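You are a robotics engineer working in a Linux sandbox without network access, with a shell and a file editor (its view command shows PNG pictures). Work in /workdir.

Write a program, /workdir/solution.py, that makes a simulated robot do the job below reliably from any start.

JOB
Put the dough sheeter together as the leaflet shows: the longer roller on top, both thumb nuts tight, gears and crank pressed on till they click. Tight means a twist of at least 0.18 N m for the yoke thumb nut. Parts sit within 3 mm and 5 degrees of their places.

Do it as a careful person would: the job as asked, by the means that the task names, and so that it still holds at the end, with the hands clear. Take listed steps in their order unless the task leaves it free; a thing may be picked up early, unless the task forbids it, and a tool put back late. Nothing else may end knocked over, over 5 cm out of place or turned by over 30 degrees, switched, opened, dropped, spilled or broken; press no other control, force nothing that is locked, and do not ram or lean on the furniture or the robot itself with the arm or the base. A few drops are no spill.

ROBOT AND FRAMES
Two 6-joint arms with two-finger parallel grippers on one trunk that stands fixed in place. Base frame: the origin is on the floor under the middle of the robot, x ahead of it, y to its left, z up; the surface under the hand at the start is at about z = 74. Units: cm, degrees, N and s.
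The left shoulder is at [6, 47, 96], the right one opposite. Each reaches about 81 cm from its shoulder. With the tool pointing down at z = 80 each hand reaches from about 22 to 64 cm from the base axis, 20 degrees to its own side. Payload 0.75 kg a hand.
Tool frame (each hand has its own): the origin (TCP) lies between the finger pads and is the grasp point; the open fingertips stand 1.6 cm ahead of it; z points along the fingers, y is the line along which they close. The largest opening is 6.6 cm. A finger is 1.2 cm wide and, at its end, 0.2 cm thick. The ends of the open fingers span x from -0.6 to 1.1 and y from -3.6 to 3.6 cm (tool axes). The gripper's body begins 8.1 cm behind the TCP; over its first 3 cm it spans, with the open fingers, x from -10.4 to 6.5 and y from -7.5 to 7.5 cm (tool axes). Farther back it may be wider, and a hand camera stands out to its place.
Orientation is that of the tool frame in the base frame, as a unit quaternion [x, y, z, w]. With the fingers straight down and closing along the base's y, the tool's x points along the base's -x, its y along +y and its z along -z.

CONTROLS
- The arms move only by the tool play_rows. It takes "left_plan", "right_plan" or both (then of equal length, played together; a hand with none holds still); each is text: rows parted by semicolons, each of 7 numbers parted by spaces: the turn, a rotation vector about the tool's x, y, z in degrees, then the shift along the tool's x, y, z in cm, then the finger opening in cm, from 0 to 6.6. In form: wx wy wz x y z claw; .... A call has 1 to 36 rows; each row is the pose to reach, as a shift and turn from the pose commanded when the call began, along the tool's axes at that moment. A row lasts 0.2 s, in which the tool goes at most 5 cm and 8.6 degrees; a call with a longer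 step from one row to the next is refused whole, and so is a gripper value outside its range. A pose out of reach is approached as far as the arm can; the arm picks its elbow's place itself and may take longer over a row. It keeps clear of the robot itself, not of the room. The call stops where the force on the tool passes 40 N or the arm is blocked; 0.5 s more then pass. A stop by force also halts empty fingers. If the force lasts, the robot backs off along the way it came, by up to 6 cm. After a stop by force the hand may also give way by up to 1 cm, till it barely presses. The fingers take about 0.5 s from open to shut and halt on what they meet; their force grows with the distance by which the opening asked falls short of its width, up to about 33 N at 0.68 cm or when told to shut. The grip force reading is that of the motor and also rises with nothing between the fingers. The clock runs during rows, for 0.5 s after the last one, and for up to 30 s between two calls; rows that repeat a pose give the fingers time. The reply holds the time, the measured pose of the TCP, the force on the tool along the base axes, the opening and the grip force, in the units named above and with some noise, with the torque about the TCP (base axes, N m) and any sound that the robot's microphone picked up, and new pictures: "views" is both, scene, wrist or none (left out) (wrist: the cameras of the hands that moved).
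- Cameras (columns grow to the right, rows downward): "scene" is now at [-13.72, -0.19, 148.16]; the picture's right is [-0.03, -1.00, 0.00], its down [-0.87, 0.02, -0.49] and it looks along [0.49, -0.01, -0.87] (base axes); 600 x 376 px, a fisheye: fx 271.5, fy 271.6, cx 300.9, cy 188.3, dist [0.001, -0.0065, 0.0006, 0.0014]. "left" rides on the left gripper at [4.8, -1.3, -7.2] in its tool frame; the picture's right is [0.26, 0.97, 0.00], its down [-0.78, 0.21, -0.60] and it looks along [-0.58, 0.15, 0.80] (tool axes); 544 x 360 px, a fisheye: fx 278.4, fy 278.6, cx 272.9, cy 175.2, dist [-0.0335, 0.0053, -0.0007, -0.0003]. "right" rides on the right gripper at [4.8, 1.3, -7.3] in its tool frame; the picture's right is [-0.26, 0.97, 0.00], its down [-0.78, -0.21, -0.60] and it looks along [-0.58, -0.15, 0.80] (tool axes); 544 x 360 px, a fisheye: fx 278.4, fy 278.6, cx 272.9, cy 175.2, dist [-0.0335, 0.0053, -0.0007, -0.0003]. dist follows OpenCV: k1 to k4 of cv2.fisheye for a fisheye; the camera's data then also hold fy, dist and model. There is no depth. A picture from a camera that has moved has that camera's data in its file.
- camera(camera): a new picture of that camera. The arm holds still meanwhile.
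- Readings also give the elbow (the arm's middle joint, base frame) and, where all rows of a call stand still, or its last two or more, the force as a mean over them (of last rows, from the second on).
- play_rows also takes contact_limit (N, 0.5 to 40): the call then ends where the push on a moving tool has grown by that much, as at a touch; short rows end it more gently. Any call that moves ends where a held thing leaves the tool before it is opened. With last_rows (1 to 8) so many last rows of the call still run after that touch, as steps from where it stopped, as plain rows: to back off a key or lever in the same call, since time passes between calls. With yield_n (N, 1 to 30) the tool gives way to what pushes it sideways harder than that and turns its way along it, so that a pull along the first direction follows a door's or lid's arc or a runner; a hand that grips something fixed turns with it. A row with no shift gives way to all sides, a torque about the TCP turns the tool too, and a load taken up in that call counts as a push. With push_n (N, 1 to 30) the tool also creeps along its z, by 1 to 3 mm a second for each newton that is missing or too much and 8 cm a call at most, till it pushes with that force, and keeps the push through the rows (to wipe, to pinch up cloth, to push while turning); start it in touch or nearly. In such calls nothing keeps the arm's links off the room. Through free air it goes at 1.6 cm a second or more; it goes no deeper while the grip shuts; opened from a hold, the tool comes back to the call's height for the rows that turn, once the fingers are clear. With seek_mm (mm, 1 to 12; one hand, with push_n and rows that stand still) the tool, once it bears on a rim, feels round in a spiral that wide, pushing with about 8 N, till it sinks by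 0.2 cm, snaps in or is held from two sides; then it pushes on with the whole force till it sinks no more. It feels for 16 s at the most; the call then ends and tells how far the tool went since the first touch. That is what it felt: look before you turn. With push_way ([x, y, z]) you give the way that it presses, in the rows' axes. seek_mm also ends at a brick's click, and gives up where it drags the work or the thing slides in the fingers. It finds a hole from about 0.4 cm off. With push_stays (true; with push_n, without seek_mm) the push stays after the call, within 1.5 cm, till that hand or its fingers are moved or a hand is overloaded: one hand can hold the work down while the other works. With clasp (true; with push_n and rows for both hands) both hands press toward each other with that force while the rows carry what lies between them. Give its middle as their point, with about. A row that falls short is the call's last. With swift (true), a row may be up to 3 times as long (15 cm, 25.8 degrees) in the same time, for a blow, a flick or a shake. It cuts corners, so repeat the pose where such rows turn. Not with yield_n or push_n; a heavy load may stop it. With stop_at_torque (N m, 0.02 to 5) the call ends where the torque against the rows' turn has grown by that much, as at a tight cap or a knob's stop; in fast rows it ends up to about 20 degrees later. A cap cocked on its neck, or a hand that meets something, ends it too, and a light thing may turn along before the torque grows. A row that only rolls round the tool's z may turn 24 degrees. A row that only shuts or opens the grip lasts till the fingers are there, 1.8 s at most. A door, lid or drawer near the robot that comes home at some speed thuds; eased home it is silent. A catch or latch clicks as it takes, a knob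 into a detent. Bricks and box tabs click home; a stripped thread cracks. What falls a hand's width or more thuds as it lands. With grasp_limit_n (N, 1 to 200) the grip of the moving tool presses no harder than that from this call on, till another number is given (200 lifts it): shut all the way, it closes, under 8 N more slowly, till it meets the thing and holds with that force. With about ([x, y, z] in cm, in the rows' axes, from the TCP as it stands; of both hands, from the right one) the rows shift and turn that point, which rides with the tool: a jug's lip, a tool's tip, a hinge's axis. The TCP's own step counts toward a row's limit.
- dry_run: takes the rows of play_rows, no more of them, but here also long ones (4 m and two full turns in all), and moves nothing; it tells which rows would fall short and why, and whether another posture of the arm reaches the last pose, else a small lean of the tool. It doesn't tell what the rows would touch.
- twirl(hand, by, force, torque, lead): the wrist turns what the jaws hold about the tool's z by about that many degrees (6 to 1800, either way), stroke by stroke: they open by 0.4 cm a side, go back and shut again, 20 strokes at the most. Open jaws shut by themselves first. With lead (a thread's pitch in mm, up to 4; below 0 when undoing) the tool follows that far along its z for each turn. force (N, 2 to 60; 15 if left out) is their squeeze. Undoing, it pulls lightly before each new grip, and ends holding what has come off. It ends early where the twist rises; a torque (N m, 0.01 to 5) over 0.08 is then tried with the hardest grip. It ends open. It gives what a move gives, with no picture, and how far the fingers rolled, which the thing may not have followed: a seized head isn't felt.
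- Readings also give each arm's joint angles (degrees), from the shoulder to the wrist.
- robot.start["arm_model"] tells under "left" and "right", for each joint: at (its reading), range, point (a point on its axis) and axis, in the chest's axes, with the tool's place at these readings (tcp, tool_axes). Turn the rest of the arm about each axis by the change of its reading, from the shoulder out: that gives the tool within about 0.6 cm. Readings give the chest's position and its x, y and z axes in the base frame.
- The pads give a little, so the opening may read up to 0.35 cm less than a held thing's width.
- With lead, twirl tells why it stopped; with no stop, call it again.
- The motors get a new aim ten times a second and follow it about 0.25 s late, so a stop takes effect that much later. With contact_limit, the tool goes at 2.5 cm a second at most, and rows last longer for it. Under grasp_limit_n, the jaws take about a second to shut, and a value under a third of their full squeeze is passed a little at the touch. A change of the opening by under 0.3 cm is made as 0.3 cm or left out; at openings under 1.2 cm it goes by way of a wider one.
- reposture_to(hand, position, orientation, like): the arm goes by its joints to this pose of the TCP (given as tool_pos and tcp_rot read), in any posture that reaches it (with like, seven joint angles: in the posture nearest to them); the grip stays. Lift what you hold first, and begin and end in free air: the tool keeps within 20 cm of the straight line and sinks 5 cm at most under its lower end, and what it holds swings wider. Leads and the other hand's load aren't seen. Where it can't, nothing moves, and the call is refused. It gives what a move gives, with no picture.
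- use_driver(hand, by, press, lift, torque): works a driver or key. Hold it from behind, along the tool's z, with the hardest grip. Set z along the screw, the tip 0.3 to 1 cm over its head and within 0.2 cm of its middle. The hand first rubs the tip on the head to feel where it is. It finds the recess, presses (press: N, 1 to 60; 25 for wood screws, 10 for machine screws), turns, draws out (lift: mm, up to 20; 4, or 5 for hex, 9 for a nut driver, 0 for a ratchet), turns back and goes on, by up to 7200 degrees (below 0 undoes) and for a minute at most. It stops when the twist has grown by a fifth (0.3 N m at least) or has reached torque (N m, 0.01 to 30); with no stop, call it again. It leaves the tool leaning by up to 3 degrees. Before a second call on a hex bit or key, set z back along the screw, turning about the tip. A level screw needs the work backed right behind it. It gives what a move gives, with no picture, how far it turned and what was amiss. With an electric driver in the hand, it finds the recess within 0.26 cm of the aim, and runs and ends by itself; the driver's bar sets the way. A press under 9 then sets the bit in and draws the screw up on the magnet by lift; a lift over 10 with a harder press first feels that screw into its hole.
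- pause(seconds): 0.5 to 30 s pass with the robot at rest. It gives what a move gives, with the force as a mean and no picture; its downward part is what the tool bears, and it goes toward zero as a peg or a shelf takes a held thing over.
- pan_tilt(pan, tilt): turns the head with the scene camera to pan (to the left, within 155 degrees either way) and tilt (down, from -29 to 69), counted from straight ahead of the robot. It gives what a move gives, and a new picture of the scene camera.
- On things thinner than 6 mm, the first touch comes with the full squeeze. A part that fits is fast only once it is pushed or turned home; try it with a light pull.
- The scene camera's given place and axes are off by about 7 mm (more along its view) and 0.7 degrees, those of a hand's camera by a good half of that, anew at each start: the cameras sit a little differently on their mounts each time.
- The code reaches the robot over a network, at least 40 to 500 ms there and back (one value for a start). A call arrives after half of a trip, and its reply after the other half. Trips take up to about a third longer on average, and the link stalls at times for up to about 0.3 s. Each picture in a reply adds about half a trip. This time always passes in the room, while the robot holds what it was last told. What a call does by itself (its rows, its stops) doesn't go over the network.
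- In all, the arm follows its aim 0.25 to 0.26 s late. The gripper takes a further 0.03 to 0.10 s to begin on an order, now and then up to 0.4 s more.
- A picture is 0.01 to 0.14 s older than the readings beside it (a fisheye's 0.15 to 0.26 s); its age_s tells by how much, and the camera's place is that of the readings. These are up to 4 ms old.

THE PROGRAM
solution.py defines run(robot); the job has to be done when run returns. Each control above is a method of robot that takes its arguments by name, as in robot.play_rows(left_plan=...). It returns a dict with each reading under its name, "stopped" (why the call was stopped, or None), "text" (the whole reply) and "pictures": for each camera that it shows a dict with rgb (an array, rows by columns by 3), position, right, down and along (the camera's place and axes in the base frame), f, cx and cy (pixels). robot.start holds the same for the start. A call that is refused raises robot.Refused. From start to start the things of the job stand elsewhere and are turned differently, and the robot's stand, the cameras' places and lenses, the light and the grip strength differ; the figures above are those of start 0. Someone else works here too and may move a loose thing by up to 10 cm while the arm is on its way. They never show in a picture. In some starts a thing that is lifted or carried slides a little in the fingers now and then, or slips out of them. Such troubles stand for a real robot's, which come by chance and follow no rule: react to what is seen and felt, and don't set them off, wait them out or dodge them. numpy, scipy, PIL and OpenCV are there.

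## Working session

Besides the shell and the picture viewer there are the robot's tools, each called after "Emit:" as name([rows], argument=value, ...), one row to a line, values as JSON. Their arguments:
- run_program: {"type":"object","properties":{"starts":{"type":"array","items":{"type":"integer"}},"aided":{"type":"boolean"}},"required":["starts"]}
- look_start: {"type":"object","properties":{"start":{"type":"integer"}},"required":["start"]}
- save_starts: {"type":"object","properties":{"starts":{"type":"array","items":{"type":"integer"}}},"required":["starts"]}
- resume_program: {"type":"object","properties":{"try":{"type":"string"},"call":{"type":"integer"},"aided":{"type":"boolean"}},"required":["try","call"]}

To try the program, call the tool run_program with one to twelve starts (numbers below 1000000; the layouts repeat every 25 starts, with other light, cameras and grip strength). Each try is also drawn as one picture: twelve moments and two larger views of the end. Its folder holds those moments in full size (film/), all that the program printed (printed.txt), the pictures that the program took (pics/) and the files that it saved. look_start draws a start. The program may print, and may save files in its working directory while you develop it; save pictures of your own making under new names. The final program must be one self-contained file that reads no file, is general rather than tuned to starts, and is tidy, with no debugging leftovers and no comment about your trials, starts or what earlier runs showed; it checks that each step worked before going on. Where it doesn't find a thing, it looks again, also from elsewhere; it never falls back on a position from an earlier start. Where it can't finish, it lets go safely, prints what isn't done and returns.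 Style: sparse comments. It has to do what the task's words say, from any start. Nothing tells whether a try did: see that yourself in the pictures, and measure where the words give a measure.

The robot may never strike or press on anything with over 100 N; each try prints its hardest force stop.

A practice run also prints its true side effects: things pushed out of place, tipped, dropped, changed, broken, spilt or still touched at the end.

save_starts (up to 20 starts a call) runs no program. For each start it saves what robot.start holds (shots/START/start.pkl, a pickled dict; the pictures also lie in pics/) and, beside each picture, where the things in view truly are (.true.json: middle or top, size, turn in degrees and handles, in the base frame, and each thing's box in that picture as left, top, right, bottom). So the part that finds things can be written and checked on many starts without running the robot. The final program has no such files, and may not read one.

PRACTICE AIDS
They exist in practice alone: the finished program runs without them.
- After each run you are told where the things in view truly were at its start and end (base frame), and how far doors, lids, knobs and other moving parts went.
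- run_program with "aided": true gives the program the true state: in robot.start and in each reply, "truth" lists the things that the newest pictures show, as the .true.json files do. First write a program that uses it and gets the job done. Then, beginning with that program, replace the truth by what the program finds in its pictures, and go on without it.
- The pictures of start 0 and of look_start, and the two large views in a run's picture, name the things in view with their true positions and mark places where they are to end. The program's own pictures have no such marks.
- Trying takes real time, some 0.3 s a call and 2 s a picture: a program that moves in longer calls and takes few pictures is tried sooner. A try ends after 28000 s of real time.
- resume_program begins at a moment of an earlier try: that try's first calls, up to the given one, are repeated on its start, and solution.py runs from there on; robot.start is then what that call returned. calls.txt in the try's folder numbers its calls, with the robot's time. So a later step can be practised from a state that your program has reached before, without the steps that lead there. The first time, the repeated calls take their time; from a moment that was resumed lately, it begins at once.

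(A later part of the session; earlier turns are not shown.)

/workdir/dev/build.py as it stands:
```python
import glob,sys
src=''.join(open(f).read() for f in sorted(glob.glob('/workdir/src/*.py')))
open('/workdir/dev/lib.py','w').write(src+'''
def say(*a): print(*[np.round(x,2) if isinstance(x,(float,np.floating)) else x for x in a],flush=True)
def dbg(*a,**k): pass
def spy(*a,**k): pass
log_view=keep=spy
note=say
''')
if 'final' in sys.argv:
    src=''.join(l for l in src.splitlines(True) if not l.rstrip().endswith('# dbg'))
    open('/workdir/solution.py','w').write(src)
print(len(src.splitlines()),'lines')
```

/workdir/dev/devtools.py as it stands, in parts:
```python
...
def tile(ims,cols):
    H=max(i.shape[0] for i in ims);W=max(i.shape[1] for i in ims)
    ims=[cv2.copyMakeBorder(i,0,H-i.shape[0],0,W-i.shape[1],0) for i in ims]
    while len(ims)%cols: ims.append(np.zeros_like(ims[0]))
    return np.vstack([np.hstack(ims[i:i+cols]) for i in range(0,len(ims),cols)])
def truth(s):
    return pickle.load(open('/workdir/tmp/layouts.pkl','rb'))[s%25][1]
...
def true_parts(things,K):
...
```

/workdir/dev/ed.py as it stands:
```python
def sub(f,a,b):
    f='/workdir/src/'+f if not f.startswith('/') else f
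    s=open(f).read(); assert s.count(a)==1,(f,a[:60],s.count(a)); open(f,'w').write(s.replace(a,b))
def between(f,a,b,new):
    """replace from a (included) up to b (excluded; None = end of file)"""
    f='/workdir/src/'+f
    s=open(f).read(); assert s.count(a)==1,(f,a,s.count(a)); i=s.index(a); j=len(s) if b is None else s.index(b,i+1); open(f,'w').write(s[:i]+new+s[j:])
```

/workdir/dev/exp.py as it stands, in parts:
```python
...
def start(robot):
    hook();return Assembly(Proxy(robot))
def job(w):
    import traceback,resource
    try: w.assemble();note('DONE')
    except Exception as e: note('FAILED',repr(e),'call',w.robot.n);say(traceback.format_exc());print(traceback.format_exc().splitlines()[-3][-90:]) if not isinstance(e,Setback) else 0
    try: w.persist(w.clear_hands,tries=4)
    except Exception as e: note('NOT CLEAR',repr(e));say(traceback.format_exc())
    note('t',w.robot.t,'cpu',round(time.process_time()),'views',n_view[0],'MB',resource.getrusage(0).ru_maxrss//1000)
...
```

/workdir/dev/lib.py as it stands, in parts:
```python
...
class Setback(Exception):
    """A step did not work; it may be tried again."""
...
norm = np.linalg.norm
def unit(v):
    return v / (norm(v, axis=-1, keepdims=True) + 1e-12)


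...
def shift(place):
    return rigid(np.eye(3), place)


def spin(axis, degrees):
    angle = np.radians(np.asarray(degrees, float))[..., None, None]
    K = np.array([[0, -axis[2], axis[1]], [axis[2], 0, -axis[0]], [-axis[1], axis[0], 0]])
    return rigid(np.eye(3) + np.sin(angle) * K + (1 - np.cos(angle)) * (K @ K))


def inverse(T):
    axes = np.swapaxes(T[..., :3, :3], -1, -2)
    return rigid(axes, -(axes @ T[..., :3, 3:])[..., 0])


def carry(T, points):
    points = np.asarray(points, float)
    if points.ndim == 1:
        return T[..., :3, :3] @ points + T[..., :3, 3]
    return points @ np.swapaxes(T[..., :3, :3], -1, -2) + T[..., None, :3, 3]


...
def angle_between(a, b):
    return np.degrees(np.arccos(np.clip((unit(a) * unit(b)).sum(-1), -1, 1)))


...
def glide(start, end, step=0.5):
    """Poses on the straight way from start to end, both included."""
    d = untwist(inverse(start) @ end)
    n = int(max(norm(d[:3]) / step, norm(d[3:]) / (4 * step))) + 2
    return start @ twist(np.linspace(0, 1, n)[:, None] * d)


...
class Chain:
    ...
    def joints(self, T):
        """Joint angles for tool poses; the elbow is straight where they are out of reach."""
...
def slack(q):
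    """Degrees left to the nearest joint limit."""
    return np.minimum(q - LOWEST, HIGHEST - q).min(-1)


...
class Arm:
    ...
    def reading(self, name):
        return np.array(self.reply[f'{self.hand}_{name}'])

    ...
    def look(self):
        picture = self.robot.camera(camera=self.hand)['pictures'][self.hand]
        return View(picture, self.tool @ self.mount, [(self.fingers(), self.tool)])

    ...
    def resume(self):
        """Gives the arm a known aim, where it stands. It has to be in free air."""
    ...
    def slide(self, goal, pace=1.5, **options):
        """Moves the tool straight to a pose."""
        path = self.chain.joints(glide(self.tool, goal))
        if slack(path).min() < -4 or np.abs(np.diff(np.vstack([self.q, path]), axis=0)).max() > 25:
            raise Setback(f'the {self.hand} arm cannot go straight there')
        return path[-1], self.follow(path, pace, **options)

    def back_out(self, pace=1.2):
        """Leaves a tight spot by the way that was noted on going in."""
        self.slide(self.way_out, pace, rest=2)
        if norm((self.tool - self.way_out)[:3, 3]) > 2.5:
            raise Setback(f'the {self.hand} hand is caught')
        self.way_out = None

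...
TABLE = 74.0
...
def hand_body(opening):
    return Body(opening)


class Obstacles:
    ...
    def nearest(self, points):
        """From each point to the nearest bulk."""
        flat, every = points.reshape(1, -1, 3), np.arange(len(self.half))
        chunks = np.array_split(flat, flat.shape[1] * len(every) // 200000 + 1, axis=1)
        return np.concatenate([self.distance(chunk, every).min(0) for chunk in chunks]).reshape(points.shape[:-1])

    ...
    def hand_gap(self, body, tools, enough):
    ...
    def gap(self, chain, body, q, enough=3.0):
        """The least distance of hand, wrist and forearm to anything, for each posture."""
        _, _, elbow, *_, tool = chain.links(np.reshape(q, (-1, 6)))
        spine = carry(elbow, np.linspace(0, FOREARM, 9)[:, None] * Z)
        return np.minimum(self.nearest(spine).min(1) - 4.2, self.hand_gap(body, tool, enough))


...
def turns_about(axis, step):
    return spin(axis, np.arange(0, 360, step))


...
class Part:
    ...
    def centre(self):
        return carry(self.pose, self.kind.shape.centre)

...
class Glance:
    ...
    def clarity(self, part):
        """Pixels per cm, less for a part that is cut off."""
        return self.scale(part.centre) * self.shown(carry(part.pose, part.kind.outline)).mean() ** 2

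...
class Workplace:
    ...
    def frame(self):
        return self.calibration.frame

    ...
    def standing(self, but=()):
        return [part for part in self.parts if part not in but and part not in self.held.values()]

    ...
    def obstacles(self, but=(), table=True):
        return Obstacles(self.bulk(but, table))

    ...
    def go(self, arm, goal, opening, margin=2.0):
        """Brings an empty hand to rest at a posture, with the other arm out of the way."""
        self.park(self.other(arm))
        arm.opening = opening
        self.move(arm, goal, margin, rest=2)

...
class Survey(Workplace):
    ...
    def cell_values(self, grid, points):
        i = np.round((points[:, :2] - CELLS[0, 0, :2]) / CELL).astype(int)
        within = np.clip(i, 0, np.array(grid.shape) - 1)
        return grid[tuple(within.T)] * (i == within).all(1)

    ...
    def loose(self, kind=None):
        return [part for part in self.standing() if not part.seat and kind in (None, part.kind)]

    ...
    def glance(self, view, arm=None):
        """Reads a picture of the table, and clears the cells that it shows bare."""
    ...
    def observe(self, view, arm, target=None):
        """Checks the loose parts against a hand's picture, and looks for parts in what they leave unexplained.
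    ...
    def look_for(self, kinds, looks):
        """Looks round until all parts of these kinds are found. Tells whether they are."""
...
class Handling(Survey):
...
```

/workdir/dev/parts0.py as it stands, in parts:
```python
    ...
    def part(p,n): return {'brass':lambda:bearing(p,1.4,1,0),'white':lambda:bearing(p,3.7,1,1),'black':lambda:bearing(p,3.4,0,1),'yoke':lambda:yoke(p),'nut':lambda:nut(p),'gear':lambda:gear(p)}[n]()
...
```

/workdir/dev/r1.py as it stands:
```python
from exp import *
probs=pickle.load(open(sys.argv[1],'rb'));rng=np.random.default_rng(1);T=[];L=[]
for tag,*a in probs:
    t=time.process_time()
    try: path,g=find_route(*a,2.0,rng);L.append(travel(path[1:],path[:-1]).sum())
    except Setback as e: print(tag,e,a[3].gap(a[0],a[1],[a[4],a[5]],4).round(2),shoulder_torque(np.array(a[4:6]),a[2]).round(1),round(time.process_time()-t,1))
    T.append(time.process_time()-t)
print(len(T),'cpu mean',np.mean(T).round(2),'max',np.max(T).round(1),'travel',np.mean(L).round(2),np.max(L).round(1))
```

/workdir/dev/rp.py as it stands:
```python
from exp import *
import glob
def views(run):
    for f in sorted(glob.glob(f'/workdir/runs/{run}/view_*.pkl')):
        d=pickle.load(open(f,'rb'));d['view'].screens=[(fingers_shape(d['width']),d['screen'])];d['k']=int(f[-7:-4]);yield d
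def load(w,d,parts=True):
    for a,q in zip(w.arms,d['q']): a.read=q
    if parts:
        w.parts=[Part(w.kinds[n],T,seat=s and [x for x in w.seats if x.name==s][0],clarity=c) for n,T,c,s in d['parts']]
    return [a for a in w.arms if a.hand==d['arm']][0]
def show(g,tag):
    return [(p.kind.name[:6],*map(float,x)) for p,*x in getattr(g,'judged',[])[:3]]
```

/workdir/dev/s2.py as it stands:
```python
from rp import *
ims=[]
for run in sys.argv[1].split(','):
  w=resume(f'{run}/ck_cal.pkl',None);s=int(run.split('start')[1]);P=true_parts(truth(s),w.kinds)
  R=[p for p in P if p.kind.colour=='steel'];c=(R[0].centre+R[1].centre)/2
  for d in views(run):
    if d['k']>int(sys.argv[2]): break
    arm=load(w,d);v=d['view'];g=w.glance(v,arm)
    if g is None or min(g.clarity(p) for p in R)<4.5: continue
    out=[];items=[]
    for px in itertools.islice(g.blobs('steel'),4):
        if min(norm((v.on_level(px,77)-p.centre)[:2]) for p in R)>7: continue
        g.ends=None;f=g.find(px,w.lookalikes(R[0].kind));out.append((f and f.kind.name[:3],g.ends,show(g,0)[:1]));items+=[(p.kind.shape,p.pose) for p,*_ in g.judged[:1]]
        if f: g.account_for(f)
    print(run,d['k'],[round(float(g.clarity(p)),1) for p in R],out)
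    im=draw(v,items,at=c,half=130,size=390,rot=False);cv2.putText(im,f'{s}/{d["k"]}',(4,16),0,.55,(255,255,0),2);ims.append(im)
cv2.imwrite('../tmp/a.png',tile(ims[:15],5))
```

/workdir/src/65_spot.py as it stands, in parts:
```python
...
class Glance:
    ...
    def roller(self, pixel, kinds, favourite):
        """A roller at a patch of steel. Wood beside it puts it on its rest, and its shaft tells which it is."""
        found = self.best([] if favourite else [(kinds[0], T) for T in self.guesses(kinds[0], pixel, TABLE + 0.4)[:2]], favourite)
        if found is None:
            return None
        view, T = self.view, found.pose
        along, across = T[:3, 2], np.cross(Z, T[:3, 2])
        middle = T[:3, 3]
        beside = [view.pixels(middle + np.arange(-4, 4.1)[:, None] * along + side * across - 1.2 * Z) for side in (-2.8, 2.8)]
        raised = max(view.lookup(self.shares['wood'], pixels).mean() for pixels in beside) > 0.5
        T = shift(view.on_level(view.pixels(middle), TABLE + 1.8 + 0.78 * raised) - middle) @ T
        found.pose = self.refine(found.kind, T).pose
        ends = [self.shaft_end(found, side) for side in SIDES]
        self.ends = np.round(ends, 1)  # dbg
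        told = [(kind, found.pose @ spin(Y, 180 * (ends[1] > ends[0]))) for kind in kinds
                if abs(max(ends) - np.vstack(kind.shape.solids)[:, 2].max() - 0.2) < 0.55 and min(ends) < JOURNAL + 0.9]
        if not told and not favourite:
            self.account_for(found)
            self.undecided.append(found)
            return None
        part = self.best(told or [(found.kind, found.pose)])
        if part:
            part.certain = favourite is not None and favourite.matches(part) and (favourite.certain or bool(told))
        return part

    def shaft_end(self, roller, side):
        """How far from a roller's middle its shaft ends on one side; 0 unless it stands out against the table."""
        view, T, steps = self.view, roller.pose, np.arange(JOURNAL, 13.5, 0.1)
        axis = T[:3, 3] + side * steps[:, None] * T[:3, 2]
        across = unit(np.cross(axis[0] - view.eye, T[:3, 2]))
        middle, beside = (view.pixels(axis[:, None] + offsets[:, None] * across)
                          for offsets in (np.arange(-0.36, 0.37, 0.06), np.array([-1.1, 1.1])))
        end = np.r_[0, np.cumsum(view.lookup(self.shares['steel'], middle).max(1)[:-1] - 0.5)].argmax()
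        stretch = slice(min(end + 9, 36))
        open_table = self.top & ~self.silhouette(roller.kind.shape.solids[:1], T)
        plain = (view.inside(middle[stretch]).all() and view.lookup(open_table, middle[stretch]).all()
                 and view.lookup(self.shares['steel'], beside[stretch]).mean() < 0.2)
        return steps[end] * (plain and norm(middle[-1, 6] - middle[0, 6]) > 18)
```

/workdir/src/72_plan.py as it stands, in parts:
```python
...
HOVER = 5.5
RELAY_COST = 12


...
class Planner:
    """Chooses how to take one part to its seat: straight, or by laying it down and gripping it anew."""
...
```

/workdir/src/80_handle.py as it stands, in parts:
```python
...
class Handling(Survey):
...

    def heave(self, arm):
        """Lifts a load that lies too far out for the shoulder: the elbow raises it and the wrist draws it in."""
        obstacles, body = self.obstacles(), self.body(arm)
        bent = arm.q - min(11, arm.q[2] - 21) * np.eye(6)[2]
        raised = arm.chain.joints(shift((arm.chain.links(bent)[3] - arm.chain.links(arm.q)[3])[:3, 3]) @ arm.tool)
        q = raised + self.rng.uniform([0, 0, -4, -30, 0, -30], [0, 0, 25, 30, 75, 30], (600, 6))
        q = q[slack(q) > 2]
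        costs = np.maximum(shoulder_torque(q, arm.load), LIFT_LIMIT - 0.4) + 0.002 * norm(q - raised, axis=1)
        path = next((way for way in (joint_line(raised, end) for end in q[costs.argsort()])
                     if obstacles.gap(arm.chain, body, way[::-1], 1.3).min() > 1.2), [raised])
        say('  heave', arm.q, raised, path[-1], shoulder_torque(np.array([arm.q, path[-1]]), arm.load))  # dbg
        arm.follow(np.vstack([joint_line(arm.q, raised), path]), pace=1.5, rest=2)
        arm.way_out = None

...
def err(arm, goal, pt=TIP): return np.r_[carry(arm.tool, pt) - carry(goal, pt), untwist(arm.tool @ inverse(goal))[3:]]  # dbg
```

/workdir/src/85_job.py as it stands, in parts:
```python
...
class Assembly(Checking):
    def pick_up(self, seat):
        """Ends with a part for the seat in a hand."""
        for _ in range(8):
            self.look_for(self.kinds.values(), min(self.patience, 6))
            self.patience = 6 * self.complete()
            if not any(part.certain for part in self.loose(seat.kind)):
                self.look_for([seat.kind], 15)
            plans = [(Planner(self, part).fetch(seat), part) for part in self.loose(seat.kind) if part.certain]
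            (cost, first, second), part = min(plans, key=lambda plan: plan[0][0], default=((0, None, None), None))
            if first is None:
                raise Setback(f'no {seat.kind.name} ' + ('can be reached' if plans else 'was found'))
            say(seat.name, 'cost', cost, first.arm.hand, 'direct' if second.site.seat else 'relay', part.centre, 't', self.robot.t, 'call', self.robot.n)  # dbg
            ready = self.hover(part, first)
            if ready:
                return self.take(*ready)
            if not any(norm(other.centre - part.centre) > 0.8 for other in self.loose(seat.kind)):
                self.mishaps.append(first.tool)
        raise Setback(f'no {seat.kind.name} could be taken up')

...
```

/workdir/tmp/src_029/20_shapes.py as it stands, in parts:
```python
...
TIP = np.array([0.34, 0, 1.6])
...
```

```bash
cd /workdir/dev; python - <<'E'
from ed import *
sub('65_spot.py','''        return steps[end] * (plain and norm(middle[-1, 6] - middle[0, 6]) > 18)''','''        aslant = abs(1 / np.tan(np.radians(angle_between(axis[end] - view.eye, T[:3, 2]))))
        return (steps[end] - 0.45 * aslant) * (plain and aslant < 2 and norm(middle[-1, 6] - middle[0, 6]) > 16)''')
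sub('65_spot.py','[:, 2].max() - 0.2) < 0.55 and','[:, 2].max()) < 0.55 and')
E
cd ..; python dev/build.py; cd dev; python s2.py 032_start4,032_start1,032_start5,032_start8,032_start17,032_start21,030_start1,030_start2,030_start3,030_start5 45 | grep -o "^[0-9_a-z]* [0-9]*\|'...', array([^)]*)\|None, array([^)]*)" | sed 's/array//; s/_start/_/' | tr '\n' ' ' | sed 's/ 03/\n03/g' | grep "\[" | tr -d "()' " | tr '\n' ';'
```

```text
2561 lines
032_416None,[0.,9.]None,[0.,9.];032_420low,[11.,0.];032_421upp,[8.9,12.4]low,[10.9,0.];032_428None,[0.,0.]None,[10.1,0.];032_429None,[0.,0.]None,[0.,0.];032_118low,[10.8,8.9];032_141low,[10.6,0.]None,[0.,0.];032_517low,[10.7,0.]None,[0.,8.9];032_518low,[10.9,9.2]upp,[12.4,9.];032_521low,[10.7,9.1]upp,[12.6,9.4];032_522low,[10.7,9.2]None,[12.6,9.8];032_528None,[0.,0.]None,[0.,0.];032_537upp,[12.3,0.];032_538upp,[12.3,0.];032_543None,[0.,9.];032_818upp,[12.2,8.9]low,[10.7,8.8];032_822None,[0.,8.9]None,[0.,8.9];032_823None,[0.,9.]None,[0.,8.9];032_842None,[0.,8.9];032_1717None,[0.,8.9]None,[0.,0.];032_1718upp,[12.3,8.9]low,[10.8,8.9];032_1734low,[10.5,0.]None,[0.,0.];032_1743upp,[12.3,8.9];032_2131low,[10.8,8.9]None,[13.3,0.];032_2143None,[0.,8.8];030_213upp,[12.,0.];030_221None,[0.,8.8]None,[13.,8.8];030_326low,[10.8,8.9]upp,[12.1,0.];030_329low,[10.4,0.]upp,[12.,0.];030_330low,[10.3,0.]upp,[12.,0.];030_518low,[10.7,8.8]upp,[12.3,8.9];030_521low,[10.7,9.2]upp,[12.6,9.5];030_522low,[10.6,9.1]upp,[12.6,9.5];030_527low,[10.6,0.]upp,[12.2,0.];030_532upp,[12.2,0.];030_533upp,[12.2,0.];030_538None,[0.,9.];
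```

```bash
cd /workdir/dev; sed -n '/^def finger_solids/,/^def fingers_shape/p' ../src/20_shapes.py; grep -n "^TIP" ../src/*.py; python - <<'E'
from ed import *
open('/workdir/src/72_plan.py','a').write('''
    def poking_poses(self, points):
        """Random tool poses whose shut fingers come down on the points."""
        n, rng = len(points), self.place.rng
        turns = (spin(Z, rng.uniform(0, 360, n)) @ spin(Y, 180 - np.degrees(np.arccos(rng.uniform(0.4, 1, n))))
                 @ spin(Z, rng.uniform(0, 360, n)))
        corner = TIP - 0.35 * np.sign(turns[:, 2, :1]) * X
        return shift(points) @ turns @ shift(-corner)

    def within_reach(self, arm, tools, most):
        """Up to so many of the tool poses that the arm can take with shut fingers, and their share of all."""
        q = arm.chain.joints(tools)
        able = np.flatnonzero(slack(q - arm.offsets) > 1.2)
        free = able[:most][self.obstacles.gap(arm.chain, hand_body(0.0), q[able[:most]], 0.2) > 0.1] if len(able) else able
        return tools[free], len(free) * max(1, len(able) / most) / len(tools)

    def ease(self, spot):
        """In how many ways a hand gets to a spot of the table, from 0 to 2."""
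        tools = self.poking_poses(np.tile(np.r_[spot[:2], TABLE + 0.6], (3000, 1)))
        return sum(self.within_reach(arm, tools, 120)[1] for arm in self.place.arms)

    def drag(self):
        """How a fingertip on its top can draw the part to where it is easier to grip: arm, and tool poses on the way."""
        place, points = self.place, carry(self.part.pose, self.kind.outline)
        top = points[points[:, 2] > points[:, 2].max() - 0.15]
        pairs = top[place.rng.integers(len(top), size=(60000, 2))]
        tools = self.poking_poses(0.8 * pairs[:, 0] + 0.2 * pairs[:, 1])
        touches = [(arm, T) for arm in place.arms for T in self.within_reach(arm, tools, 4000)[0]]
        touches.sort(key=lambda touch: norm(carry(touch[1], TIP) - top.mean(0)) - self.obstacles.hand_gap(hand_body(0.0), touch[1][None], 1)[0] * 3)
        moves = [move for move in (carry(turns_about(Z, 30), far * X) for far in (4, 9)) for move in move
                 if self.standing.nearest(points[::8] + np.linspace(0.3, 1, 6)[:, None, None] * move).min() > 0.5
                 and place.cell_values(place.top, points + 2 * move).all()]
        gains = np.array([self.ease(self.part.centre + move) for move in moves]) - 1.3 * self.ease(self.part.centre)
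        for i in np.argsort(-gains)[:(gains > 0).sum()]:
            for arm, T in touches[:60]:
                end = shift(moves[i]) @ T
                stops = [shift(3 * unit(0.5 * Z - T[:3, 2])) @ T, T, end, shift(2.5 * Z) @ end]
                q = arm.chain.joints(np.concatenate([glide(a, b, 1.0) for a, b in zip(stops, stops[1:])]))
                if slack(q - arm.offsets).min() > 1 and self.obstacles.gap(arm.chain, hand_body(0.0), q, 0.2).min() > 0.1:
                    say('  drag', arm.hand, moves[i], gains[i], len(touches), carry(T, TIP) - self.part.centre, T[:3, 2])  # dbg
                    return arm, stops
        return None, None
''')
sub('80_handle.py','''    def heave(self, arm):''','''    def drag(self, part, arm, stops):
        """Draws a part over the table under a fingertip."""
        above, on, to, off = stops
        self.go(arm, arm.chain.joints(above), 0.0)
        found = self.observe(arm.look(), arm, part)
        if found and norm(found.centre - part.centre) < 0.5:
            seen, press = shift(found.centre - part.centre), shift(-0.55 * Z)
            arm.way_out = above
            arm.slide(seen @ shift(0.2 * Z) @ on, pace=0.8)
            arm.slide(press @ seen @ on, pace=0.3)
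            say('  on it', err(arm, seen @ on), arm.reading('wrist_force'))  # dbg
            arm.slide(press @ to, pace=0.5)
            say('  dragged', err(arm, to), arm.reading('wrist_force'))  # dbg
            arm.way_out = off
            arm.back_out()
            found.pose = to @ inverse(on) @ found.pose
            self.observe(arm.look(), arm, found)

    def heave(self, arm):''')
E
cd ..; python dev/build.py; cd dev; cat > h2.py <<'E'
from rp import *
for run,ck,name in (('032_start4','s7','top bearing'),('032_start8','s9','yoke'),('032_start1','s2','yoke')):
    w=resume(f'{run}/ck_{ck}.pkl',None);p=max(w.loose(w.kinds[name]),key=lambda p:p.centre[0])
    t=time.time();pl=Planner(w,p);print(run,p.centre,pl.ease(p.centre));a,s=pl.drag();print(time.time()-t)
E
python h2.py
```

```text
def finger_solids(opening, side):
    """In tool axes. The inner face leans, so that the opening is the gap between the tips."""
    blade = [(x, y, z) for xs, thick, z in (((-0.17, 0.85), 0.16, 1.6), ((-1.85, 1.72), 1.7, -2.9),
                                            ((-2.69, 2.15), 1.9, -5.1)) for x in xs for y in (0, thick)]
    solids = [np.array(blade), drum(0.9, (0, 1.9), (1.86, -5.02), axis=1), block((-1.8, 1.9), (0, 1.9), (-8, -5))]
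    return [np.c_[s[:, 0], side * (opening / 2 + 0.198 - 0.107 * s[:, 2] + s[:, 1]), s[:, 2]] for s in solids]


def fingers_shape(opening):
../src/20_shapes.py:171:TIP = np.array([0.34, 0, 1.6])
2621 lines
032_start4 [64.   -1.98 75.7 ] 0.0
5.657444715499878
032_start8 [60.69 -2.02 74.49] 0.0006944444444444445
  drag right [-0. -9.  0.] 0.09 60 [ 0.64 -0.41  0.77] [ 0.26  0.75 -0.61]
7.20079779624939
032_start1 [ 66.93 -14.42  74.49] 0.004233333333333333
  drag right [-7.79 -4.5   0.  ] 0.08 391 [-0.22  0.08  0.5 ] [ 0.35  0.53 -0.78]
3.0325114727020264
```

```bash
cd /workdir/dev; python - <<'E'
from ed import *
sub('85_job.py','''            (cost, first, second), part = min(plans, key=lambda plan: plan[0][0], default=((0, None, None), None))
            if first is None:
                raise Setback(f'no {seat.kind.name} ' + ('can be reached' if plans else 'was found'))
''','''            if not plans:
                raise Setback(f'no {seat.kind.name} was found')
            (cost, first, second), part = min(plans, key=lambda plan: plan[0][0])
            if cost > AWKWARD and part.kind.colour != 'steel' and attempt % 4 < 3 and self.drag(part):
                continue
            if first is None:
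                raise Setback(f'the {seat.kind.name} cannot be reached')
''')
sub('85_job.py','''        for _ in range(8):
            self.look_for(self.kinds''','''        for attempt in range(8):
            self.look_for(self.kinds''')
sub('72_plan.py','RELAY_COST = 12\n','RELAY_COST, AWKWARD = 12, 33\n')
sub('80_handle.py','''    def drag(self, part, arm, stops):
        """Draws a part over the table under a fingertip."""
        above, on, to, off = stops
''','''    def drag(self, part):
        """Draws a part over the table under a fingertip. Tells whether there was a way to try it."""
        arm, stops = Planner(self, part).drag()
        if arm is None:
            return False
        above, on, to, off = stops
''')
sub('80_handle.py','''            self.observe(arm.look(), arm, found)
''','''            self.observe(arm.look(), arm, found)
        return True
''')
E
cd ..; python dev/build.py; cat > solution.py <<'E'
import sys; sys.path.insert(0,'/workdir/dev')
from exp import *
def run(robot):
    w=resume('032_start8/ck_s9.pkl',robot)
    w.done+=w.seats[12:]
    job(w)
E
```

```text
2629 lines
```

Emit:
resume_program(try="032_start8", call=258)

```text
start 8: the program ran to its end; ended at 1320 s after 278 calls; force stops 0; side effects: none; picture: runs/033_start8/film.png
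truly, at the start (base frame, cm): brass bottom bearing middle [38.3, 14.5, 74.7], turned 152.0 degrees; brass bottom bearing middle [28.4, -6.4, 74.7], turned 124.0 degrees; white middle bearing middle [27.7, 39.1, 75.9], turned 57.0 degrees; white middle bearing middle [40.1, 36.2, 75.9], turned -74.0 degrees; black top bearing middle [27.2, 25.2, 75.7], turned -137.0 degrees; black top bearing middle [46.6, 12.7, 75.7], turned 51.0 degrees; lower sheeter roller middle [54.9, 21.8, 76.6], turned 2.0 degrees; upper sheeter roller middle [62.6, 21.3, 76.6], turned -178.0 degrees; green sheeter yoke middle [39.3, -31.2, 74.5], turned 126.0 degrees; yoke thumb nut middle [61.3, -41.2, 74.6], turned -73.0 degrees; yoke thumb nut middle [66.8, -9.9, 74.6], turned -160.0 degrees; white sheeter gear middle [42.0, -21.1, 75.1], turned -75.0 degrees; red sheeter gear middle [31.1, -29.2, 75.1], turned -72.0 degrees; sheeter crank middle [35.9, -44.1, 75.0], turned -135.0 degrees; roller rest middle [58.7, 22.9, 74.7], turned -88.0 degrees
truly, at the end (base frame, cm): brass bottom bearing middle [45.0, -7.4, 80.9], turned 90.0 degrees; white middle bearing middle [45.0, -7.4, 83.5], turned 90.0 degrees; black top bearing middle [45.0, 7.4, 87.0], turned 90.0 degrees; black top bearing middle [45.0, -7.5, 87.0], turned 90.0 degrees; lower sheeter roller middle [45.0, -1.0, 81.6], turned 0.0 degrees; upper sheeter roller middle [45.0, -1.8, 85.3], turned 0.0 degrees; green sheeter yoke middle [45.1, -7.4, 89.3], turned -90.0 degrees; green sheeter yoke middle [45.0, 7.5, 89.3], turned 90.0 degrees; yoke thumb nut middle [42.3, 7.4, 90.4], turned -2.0 degrees; yoke thumb nut middle [42.3, -7.4, 90.4], turned 120.0 degrees; white sheeter gear middle [42.0, -21.1, 75.1], turned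 -75.0 degrees; red sheeter gear middle [31.1, -29.2, 75.1], turned -72.0 degrees; sheeter crank middle [35.9, -44.1, 75.0], turned -135.0 degrees
DONE
t 1319.6 cpu 24 views 19 MB 187
```

```bash
cd /workdir; grep -v "turned\|  at \[" runs/033_start8/log.txt | cut -c1-170 | head -24; grep "cost\|drag\|on it" runs/033_start8/log.txt | tail -n +4 | cut -c1-170
```

```text
== checkpoint s9 after call 258
  drag right [-4.5  -7.79  0.  ] 0.06 56 [ 0.33 -1.55  0.78] [ 0.22  0.79 -0.58]
  [view 1 table]
  on it [ 0.22  0.2   0.28  0.22 -0.56  0.15] [-4.7 -2.8  5.6]
  dragged [ 0.17  0.3   0.    0.29 -0.59  0.03] [ 5.3  3.1 -1.3]
  [view 2 table]
right yoke cost 1.56 right direct [57.43 -8.72 74.5 ] t 671.1 call 270
  [view 4 table]
  hover [-0.04 -0.02 -0.02  0.    0.04 -0.01] 14.44 16
  at part [ 0.06 -0.05 -0.01 -0.53 -0.31  0.18] open 4.2
  width 1.7 of 1.8 z [ 0.13  0.59 -0.8 ] [-5.7 -2.6  2.3]
  [view 5 hold]
  hold  [-0.02  0.01 -0.    0.21  0.08 -0.28] q 0.72 | loose [-0.03  0.01 -0.01  0.53  0.56 -0.03] 0.72
  [view 6 hold]
  hold  [-0.01  0.01  0.    0.12  0.06  0.11] q 0.7 | loose [-0.02  0.    0.01  0.44  0.57  0.39] 0.7
  frame [-0.02 -0.01  0.01  0.   -0.01 -0.  ] q 0.74 103.34
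  short -0.0 z [ 0.6  -0.02 -0.8 ] right
  lined up [-0.02 -0.06  2.44 -0.1   0.24 -0.07]
  feel 2.2 left 1.44 [-0.01  0.03  1.44 -0.14  0.29  0.17] [0.1 0.4 0.7]
  feel 1.0 left 0.29 [-0.04 -0.02  0.29 -0.19  0.27  0.25] [0.7 0.4 1. ]
  down 0.01 [ 0.06  0.04  0.01  0.09 -0.02  0.11] [-0.2  0.9  2.5]
  [view 7 seated]
  frame [-0.04  0.    0.03 -0.   -0.04 -0.04] q 0.73 176.53
  seated 0.71 78.95 0.97 short 0.05
right yoke cost 1.56 right direct [57.43 -8.72 74.5 ] t 671.1 call 270
left thumb nut cost 1.34 right direct [ 60.9 -42.1  74.6] t 719.5 call 289
right thumb nut cost 3.6 right direct [ 67.01 -10.9   74.59] t 1032.7 call 416
```

```bash
cd /workdir; cat > dev/full.py <<'E'
import sys; sys.path.insert(0,'/workdir/dev')
from exp import *
def run(robot):
    job(start(robot))
E
cp dev/full.py solution.py
```

```text
(no output)
```

Emit:
run_program(starts=[1,7,14,16,18,22])

```text
start 1: the program ran to its end; ended at 509 s after 202 calls; force stops 0; side effects: pd over is still touched; picture: runs/034_start1/film.png
truly, at the start (base frame, cm): brass bottom bearing middle [38.8, 27.5, 74.7], turned -12.0 degrees; brass bottom bearing middle [39.9, -17.4, 74.7], turned 58.0 degrees; white middle bearing middle [42.4, -3.2, 75.9], turned -179.0 degrees; white middle bearing middle [44.6, 24.3, 75.9], turned 133.0 degrees; black top bearing middle [46.6, 38.9, 75.7], turned 37.0 degrees; black top bearing middle [63.3, 12.4, 75.7], turned 149.0 degrees; lower sheeter roller middle [57.0, 30.8, 76.6], turned -28.0 degrees; upper sheeter roller middle [63.4, 26.5, 76.6], turned 152.0 degrees; green sheeter yoke middle [51.8, -20.4, 74.5], turned -156.0 degrees; yoke thumb nut middle [58.9, -36.9, 74.6], turned 127.0 degrees; yoke thumb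 nut middle [52.8, -32.1, 74.6], turned -1.0 degrees; white sheeter gear middle [40.9, -29.4, 75.1], turned -159.0 degrees; red sheeter gear middle [62.5, -50.2, 75.1], turned 66.0 degrees; sheeter crank middle [63.8, -25.6, 75.0], turned 41.0 degrees
truly, at the end (base frame, cm): brass bottom bearing middle [55.0, 2.4, 80.9], turned 90.0 degrees; white middle bearing middle [55.0, 2.3, 83.5], turned 90.0 degrees; black top bearing middle [46.6, 38.9, 75.7], turned 37.0 degrees; black top bearing middle [63.3, 12.4, 75.7], turned 149.0 degrees; lower sheeter roller middle [55.0, -6.1, 81.6], turned 0.0 degrees; upper sheeter roller middle [47.7, 29.3, 81.2], turned 171.0 degrees; green sheeter yoke middle [51.8, -20.4, 74.5], turned -156.0 degrees; yoke thumb nut middle [58.9, -36.9, 74.6], turned 127.0 degrees; yoke thumb nut middle [52.8, -32.1, 74.6], turned -1.0 degrees; white sheeter gear middle [40.9, -29.4, 75.1], turned -159.0 degrees; red sheeter gear middle [62.5, -50.2, 75.1], turned 66.0 degrees; sheeter crank middle [63.8, -25.6, 75.0], turned 41.0 degrees; roller rest middle [60.9, 29.7, 74.7], turned -118.0 degrees
SETBACK upper roller there is no place to take the upper roller to call 202
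SETBACK upper roller there is no place to take the upper roller to call 202
SETBACK upper roller there is no place to take the upper roller to call 202
SETBACK upper roller there is no place to take the upper roller to call 202
SETBACK upper roller there is no place to take the upper roller to call 202
SETBACK upper roller there is no place to take the upper roller to call 202
SETBACK upper roller there is no place to take the upper roller to call 202
FAILED Setback('there is no place to take the upper roller to') call 202
SETBACK there is no place to lay the upper roller down call 202
SETBACK there is no place to lay the upper roller down call 202
SETBACK there is no place to lay the upper roller down call 202
SETBACK there is no place to lay the upper roller down call 202
NOT CLEAR Setback('there is no place to lay the upper roller down')
t 508.2 cpu 63 views 58 MB 210

start 7: the program ran to its end; ended at 1395 s after 450 calls; force stops 0; side effects: none; picture: runs/034_start7/film.png
truly, at the start (base frame, cm): brass bottom bearing middle [23.0, 42.3, 74.7], turned -58.0 degrees; white middle bearing middle [27.3, 60.0, 75.9], turned -63.0 degrees; white middle bearing middle [24.8, 34.5, 75.9], turned -93.0 degrees; black top bearing middle [29.9, 22.8, 75.7], turned -62.0 degrees; black top bearing middle [54.0, 30.2, 75.7], turned -87.0 degrees; lower sheeter roller middle [37.2, 46.8, 76.6], turned 11.0 degrees; upper sheeter roller middle [44.9, 47.5, 76.6], turned -169.0 degrees; green sheeter yoke middle [28.6, -11.0, 74.5], turned 146.0 degrees; green sheeter yoke middle [45.3, 0.3, 74.5], turned 159.0 degrees; yoke thumb nut middle [37.1, 0.3, 74.6], turned -6.0 degrees; yoke thumb nut middle [26.1, -1.5, 74.6], turned 48.0 degrees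; white sheeter gear middle [42.0, -22.0, 75.1], turned 3.0 degrees; red sheeter gear middle [28.4, 8.2, 75.1], turned 33.0 degrees; sheeter crank middle [50.3, -13.0, 75.0], turned 115.0 degrees
truly, at the end (base frame, cm): brass bottom bearing middle [40.0, 12.6, 80.9], turned -90.0 degrees; brass bottom bearing middle [40.0, 27.4, 80.9], turned -90.0 degrees; white middle bearing middle [27.3, 60.0, 75.9], turned -63.0 degrees; white middle bearing middle [24.8, 34.5, 75.9], turned -93.0 degrees; black top bearing middle [29.9, 22.8, 75.7], turned -62.0 degrees; black top bearing middle [54.0, 30.2, 75.7], turned -87.0 degrees; lower sheeter roller middle [37.2, 46.8, 76.6], turned 11.0 degrees; upper sheeter roller middle [44.9, 47.5, 76.6], turned -169.0 degrees; green sheeter yoke middle [28.6, -11.0, 74.5], turned 146.0 degrees; green sheeter yoke middle [45.3, 0.3, 74.5], turned 159.0 degrees; yoke thumb nut middle [37.1, 0.3, 74.6], turned -6.0 degrees; yoke thumb nut middle [26.1, -1.5, 74.6], turned 48.0 degrees; white sheeter gear middle [42.0, -22.0, 75.1], turned 3.0 degrees; red sheeter gear middle [28.4, 8.2, 75.1], turned 33.0 degrees; sheeter crank middle [50.3, -13.0, 75.0], turned 115.0 degrees; roller rest middle [40.8, 48.4, 74.7], turned -79.0 degrees
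SETBACK right bottom bearing rm stopped: stopped in row 8 (left hand): the held thing left the tool call 149
SETBACK lower roller no lower roller was found call 204
SETBACK lower roller no lower roller was found call 252
SETBACK lower roller no lower roller was found call 293
SETBACK lower roller no lower roller was found call 328
SETBACK lower roller right arm stopped: stopped in row 16 (right hand): the arm was blocked call 362
SETBACK lower roller no lower roller was found call 407
SETBACK lower roller no lower roller was found call 449
FAILED Setback('no lower roller was found') call 449
t 1395.0 cpu 183 views 154 MB 230

start 14: the program ran to its end; ended at 1278 s after 411 calls; force stops 0; side effects: none; picture: runs/034_start14/film.png
truly, at the start (base frame, cm): brass bottom bearing middle [33.3, -15.1, 74.7], turned 67.0 degrees; brass bottom bearing middle [54.7, 19.5, 74.7], turned 14.0 degrees; white middle bearing middle [33.5, 33.0, 75.9], turned 42.0 degrees; white middle bearing middle [35.8, 40.3, 75.9], turned -34.0 degrees; black top bearing middle [39.0, 20.7, 75.7], turned 104.0 degrees; black top bearing middle [59.8, 21.3, 75.7], turned -11.0 degrees; lower sheeter roller middle [48.9, 37.1, 76.6], turned 6.0 degrees; upper sheeter roller middle [56.6, 37.2, 76.6], turned -174.0 degrees; green sheeter yoke middle [66.7, -28.5, 74.5], turned 32.0 degrees; yoke thumb nut middle [59.1, -17.0, 74.6], turned 129.0 degrees; yoke thumb nut middle [59.7, -3.5, 74.6], turned 23.0 degrees; white sheeter gear middle [28.9, -29.7, 75.1], turned 151.0 degrees; red sheeter gear middle [48.8, -9.0, 75.1], turned 10.0 degrees; sheeter crank middle [50.7, -29.1, 75.0], turned 10.0 degrees; roller rest middle [52.6, 38.5, 74.7], turned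 -84.0 degrees
truly, at the end (base frame, cm): brass bottom bearing middle [45.0, -2.4, 80.9], turned -90.0 degrees; brass bottom bearing middle [45.0, 12.3, 80.9], turned 90.0 degrees; white middle bearing middle [33.5, 33.0, 75.9], turned 42.0 degrees; white middle bearing middle [35.8, 40.3, 75.9], turned -34.0 degrees; black top bearing middle [39.0, 20.7, 75.7], turned 104.0 degrees; black top bearing middle [59.8, 21.3, 75.7], turned -11.0 degrees; lower sheeter roller middle [48.9, 37.1, 76.6], turned 6.0 degrees; upper sheeter roller middle [56.6, 37.2, 76.6], turned -174.0 degrees; green sheeter yoke middle [63.8, 5.0, 74.5], turned 8.0 degrees; green sheeter yoke middle [66.7, -28.5, 74.5], turned 32.0 degrees; yoke thumb nut middle [59.1, -17.0, 74.6], turned 129.0 degrees; yoke thumb nut middle [59.7, -3.5, 74.6], turned 23.0 degrees; white sheeter gear middle [28.9, -29.7, 75.1], turned 151.0 degrees; red sheeter gear middle [48.8, -9.0, 75.1], turned 10.0 degrees; sheeter crank middle [50.7, -29.1, 75.0], turned 10.0 degrees; roller rest middle [52.6, 38.5, 74.7], turned -84.0 degrees
SETBACK lower roller no lower roller was found call 188
SETBACK lower roller no lower roller was found call 225
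SETBACK lower roller no lower roller was found call 266
SETBACK lower roller no lower roller was found call 304
SETBACK lower roller no lower roller was found call 341
SETBACK lower roller no lower roller was found call 374
SETBACK lower roller no lower roller was found call 410
FAILED Setback('no lower roller was found') call 410
t 1278.0 cpu 238 views 156 MB 215

start 16: the program ran to its end; ended at 1961 s after 677 calls; force stops 0; side effects: none; picture: runs/034_start16/film.png
truly, at the start (base frame, cm): brass bottom bearing middle [55.9, 23.0, 74.7], turned -98.0 degrees; brass bottom bearing middle [58.3, 36.1, 74.7], turned 122.0 degrees; white middle bearing middle [72.3, 42.9, 75.9], turned 4.0 degrees; white middle bearing middle [61.1, 29.6, 75.9], turned 91.0 degrees; black top bearing middle [32.2, 10.6, 75.7], turned 25.0 degrees; black top bearing middle [42.0, 20.8, 75.7], turned -35.0 degrees; lower sheeter roller middle [39.6, 39.3, 76.6], turned -14.0 degrees; upper sheeter roller middle [46.9, 36.8, 76.6], turned 166.0 degrees; green sheeter yoke middle [67.1, -35.3, 74.5], turned 43.0 degrees; yoke thumb nut middle [51.1, -11.7, 74.6], turned -40.0 degrees; yoke thumb nut middle [63.3, -6.2, 74.6], turned 92.0 degrees; white sheeter gear middle [57.5, -26.5, 75.1], turned 103.0 degrees; red sheeter gear middle [32.5, -31.9, 75.1], turned 112.0 degrees; sheeter crank middle [33.4, -17.8, 75.0], turned -145.0 degrees; roller rest middle [43.5, 39.3, 74.7], turned -104.0 degrees
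truly, at the end (base frame, cm): black top bearing middle [45.0, -2.4, 87.0], turned 90.0 degrees; black top bearing middle [45.0, 12.4, 87.0], turned 90.0 degrees; lower sheeter roller middle [45.0, 4.1, 81.6], turned 0.0 degrees; upper sheeter roller middle [45.0, 3.3, 85.3], turned 180.0 degrees; green sheeter yoke middle [45.1, -2.5, 89.3], turned -90.0 degrees; green sheeter yoke middle [45.0, 12.4, 89.3], turned -91.0 degrees; yoke thumb nut middle [42.3, 12.4, 90.4], turned -54.0 degrees; yoke thumb nut middle [42.3, -2.4, 90.4], turned 33.0 degrees; white sheeter gear middle [45.0, -4.8, 81.6], turned 180.0 degrees; red sheeter gear middle [44.9, -4.8, 85.3], turned 0.0 degrees; sheeter crank middle [44.8, -8.9, 82.3], turned 179.0 degrees; roller rest middle [43.6, 39.3, 74.7], turned -104.0 degrees
DONE
t 1961.0 cpu 170 views 131 MB 217

start 18: the program ran to its end; ended at 469 s after 147 calls; force stops 0; side effects: none; picture: runs/034_start18/film.png
truly, at the start (base frame, cm): brass bottom bearing middle [48.0, 31.5, 74.7], turned -74.0 degrees; brass bottom bearing middle [38.9, -5.6, 74.7], turned -67.0 degrees; white middle bearing middle [36.8, 6.1, 75.9], turned 37.0 degrees; white middle bearing middle [47.4, 6.1, 75.9], turned -66.0 degrees; black top bearing middle [38.6, 26.4, 75.7], turned 96.0 degrees; black top bearing middle [61.3, 3.1, 75.7], turned -46.0 degrees; lower sheeter roller middle [53.6, 18.8, 76.6], turned -1.0 degrees; upper sheeter roller middle [61.3, 17.9, 76.6], turned 179.0 degrees; green sheeter yoke middle [55.6, -32.4, 74.5], turned 173.0 degrees; green sheeter yoke middle [42.4, -42.8, 74.5], turned 122.0 degrees; yoke thumb nut middle [44.9, -34.3, 74.6], turned -36.0 degrees; yoke thumb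 nut middle [73.1, -38.7, 74.6], turned 62.0 degrees; white sheeter gear middle [37.0, -22.4, 75.1], turned -120.0 degrees; red sheeter gear middle [37.8, -35.7, 75.1], turned 94.0 degrees
truly, at the end (base frame, cm): brass bottom bearing middle [42.6, 36.0, 74.7], turned -74.0 degrees; white middle bearing middle [36.8, 6.1, 75.9], turned 37.0 degrees; white middle bearing middle [47.4, 6.1, 75.9], turned -66.0 degrees; black top bearing middle [38.6, 26.4, 75.7], turned 96.0 degrees; black top bearing middle [61.3, 3.1, 75.7], turned -46.0 degrees; lower sheeter roller middle [53.6, 18.8, 76.6], turned -1.0 degrees; upper sheeter roller middle [61.3, 17.9, 76.6], turned 179.0 degrees; green sheeter yoke middle [55.6, -32.4, 74.5], turned 173.0 degrees; green sheeter yoke middle [42.4, -42.8, 74.5], turned 122.0 degrees; yoke thumb nut middle [44.9, -34.3, 74.6], turned -36.0 degrees; yoke thumb nut middle [73.1, -38.7, 74.6], turned 62.0 degrees; white sheeter gear middle [37.0, -22.4, 75.1], turned -120.0 degrees; red sheeter gear middle [37.8, -35.7, 75.1], turned 94.0 degrees; sheeter crank middle [64.4, -11.9, 75.0], turned 154.0 degrees
SETBACK right bottom bearing the bottom bearing is not gripped as meant call 142
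SETBACK right bottom bearing the bottom bearing cannot be reached call 146
SETBACK right bottom bearing the bottom bearing cannot be reached call 146
SETBACK right bottom bearing the bottom bearing cannot be reached call 146
SETBACK right bottom bearing the bottom bearing cannot be reached call 146
SETBACK right bottom bearing the bottom bearing cannot be reached call 146
SETBACK right bottom bearing the bottom bearing cannot be reached call 146
FAILED Setback('the bottom bearing cannot be reached') call 146
t 468.7 cpu 75 views 47 MB 209

start 22: the program ran to its end; ended at 1524 s after 488 calls; force stops 0; side effects: none; picture: runs/034_start22/film.png
truly, at the start (base frame, cm): brass bottom bearing middle [24.1, -4.6, 74.7], turned -77.0 degrees; white middle bearing middle [24.2, 7.0, 75.9], turned 173.0 degrees; white middle bearing middle [27.2, 40.1, 75.9], turned 120.0 degrees; black top bearing middle [30.7, 21.5, 75.7], turned -77.0 degrees; black top bearing middle [30.3, 0.2, 75.7], turned 44.0 degrees; lower sheeter roller middle [43.9, 35.4, 76.6], turned -33.0 degrees; upper sheeter roller middle [49.9, 30.6, 76.6], turned 147.0 degrees; green sheeter yoke middle [36.3, -25.5, 74.5], turned -20.0 degrees; green sheeter yoke middle [30.4, -45.4, 74.5], turned 146.0 degrees; yoke thumb nut middle [54.6, -43.8, 74.6], turned -55.0 degrees; yoke thumb nut middle [41.5, -16.2, 74.6], turned 108.0 degrees; white sheeter gear middle [50.1, -14.8, 75.1], turned -139.0 degrees; red sheeter gear middle [32.3, -16.7, 75.1], turned 107.0 degrees; sheeter crank middle [42.3, -39.5, 75.0], turned -108.0 degrees; roller rest middle [47.6, 34.1, 74.7], turned -123.0 degrees
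truly, at the end (base frame, cm): white middle bearing middle [24.2, 7.0, 75.9], turned 173.0 degrees; white middle bearing middle [27.2, 40.1, 75.9], turned 120.0 degrees; black top bearing middle [30.7, 21.5, 75.7], turned -77.0 degrees; black top bearing middle [30.3, 0.2, 75.7], turned 44.0 degrees; lower sheeter roller middle [43.9, 35.4, 76.6], turned -33.0 degrees; upper sheeter roller middle [49.9, 30.6, 76.6], turned 147.0 degrees; green sheeter yoke middle [36.3, -25.5, 74.5], turned -20.0 degrees; green sheeter yoke middle [30.4, -45.4, 74.5], turned 146.0 degrees; yoke thumb nut middle [54.6, -43.8, 74.6], turned -55.0 degrees; white sheeter gear middle [50.1, -14.8, 75.1], turned -139.0 degrees; red sheeter gear middle [32.3, -16.7, 75.1], turned 107.0 degrees; sheeter crank middle [42.3, -39.5, 75.0], turned -108.0 degrees; roller rest middle [47.6, 34.1, 74.7], turned -123.0 degrees
SETBACK lower roller no lower roller was found call 219
SETBACK lower roller no lower roller was found call 261
SETBACK lower roller no lower roller was found call 307
SETBACK lower roller no lower roller was found call 352
SETBACK lower roller no lower roller was found call 396
SETBACK lower roller no lower roller was found call 442
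SETBACK lower roller no lower roller was found call 487
FAILED Setback('no lower roller was found') call 487
t 1524.0 cpu 163 views 162 MB 211
```

```bash
cd /workdir/dev; cat > s4.py <<'E'
from rp import *
run=sys.argv[1];w=resume(f'{run}/ck_cal.pkl',None);s=int(run.split('start')[1]);R=[p for p in true_parts(truth(s),w.kinds) if p.kind.colour=='steel']
for d in views(run):
    if d['k']>int(sys.argv[2]): break
    if d['tag']!='table': continue
    arm=load(w,d,parts=False);v=d['view'];log=[]
    def spy(g,col,px,found):
        if col=='steel': log.append((found and found.kind.name[:3],getattr(g,'ends',None),show(g,0)[:1]));g.ends=None
    lib.spy=spy
    g=w.glance(v,arm);w.observe(v,arm)
    if g and max(g.clarity(p) for p in R)>3.5: print(d['k'],[round(float(g.clarity(p)),1) for p in R],[(a,b,c[0][2:]) for a,b,c in log if c][:2],[(p.kind.name[:3],p.certain) for p in w.parts if p.kind.colour=='steel'])
E
python s4.py 034_start14 70 | sed 's/array//g' | cut -c1-200
```

```text
8 [4.5, 4.7] [(None, None, (0.35, 0.3, 0.8)), (None, None, (0.27, 0.19, 0.98))] []
15 [4.6, 0.0] [(None, None, (0.43, 0.84, 0.8)), (None, ([0. , 8.6]), (0.56, 0.64, 0.99))] []
16 [7.2, 8.6] [(None, ([0., 9.]), (0.51, 0.73, 0.92)), ('low', ([10.8,  9.1]), (0.66, 0.72, 0.87))] [('low', False)]
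24 [2.4, 10.1] [('upp', ([12.1,  8.9]), (0.59, 0.54, 1.0))] [('low', False), ('upp', False)]
25 [6.2, 14.8] [('upp', ([12.9,  8.9]), (0.56, 0.72, 0.96)), ('low', ([0., 0.]), (0.73, 0.65, 0.96))] [('upp', False), ('low', False)]
26 [2.4, 10.7] [(None, ([11.7,  8.6]), (0.47, 0.51, 0.88))] [('upp', False), ('low', False)]
27 [7.1, 13.1] [(None, ([11.6,  8.6]), (0.44, 0.32, 0.53)), ('low', ([10.6,  0. ]), (0.71, 0.69, 0.89))] [('upp', False), ('low', True)]
28 [7.1, 6.3] [('upp', ([0. , 8.7]), (0.54, 0.55, 0.9))] [('low', True), ('upp', False)]
51 [10.3, 2.5] [(None, ([0. , 9.4]), (0.44, 0.64, 0.81)), (None, None, (0.28, 0.23, 0.99))] [('low', True), ('upp', False)]
52 [6.3, 9.5] [(None, None, (0.37, 0.22, 0.87)), (None, None, (0.3, -0.02, 0.72))] [('low', True), ('upp', False)]
53 [4.2, 2.8] [] [('low', True), ('upp', False)]
56 [3.9, 1.1] [(None, None, (0.39, 0.75, 0.45))] [('low', True), ('upp', False)]
58 [8.5, 9.5] [(None, None, (0.39, 0.51, 0.77)), (None, None, (0.45, 0.54, 0.76))] [('low', True), ('upp', False)]
59 [9.3, 3.7] [(None, None, (0.38, 0.29, 0.63)), (None, None, (0.46, 0.62, 0.79))] [('low', True), ('upp', False)]
60 [9.1, 8.7] [(None, None, (0.29, 0.18, 0.99))] [('low', True), ('upp', False)]
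65 [6.3, 0.0] [(None, None, (0.31, 0.75, 0.61)), (None, None, (0.39, 0.27, 0.5))] [('low', True), ('upp', False)]
66 [8.4, 7.5] [(None, None, (0.36, 0.08, 0.78)), (None, None, (0.4, 0.72, 0.66))] [('low', True), ('upp', False)]
68 [9.7, 4.2] [(None, None, (0.62, 0.23, 0.9))] [('low', True), ('upp', False)]
69 [10.3, 5.5] [(None, ([0., 0.]), (0.35, 0.33, 0.91)), (None, None, (0.3, 0.13, 0.6))] [('low', True), ('upp', False)]
70 [3.7, 4.4] [(None, None, (0.23, 0.2, 0.71))] [('low', True), ('upp', False)]
```

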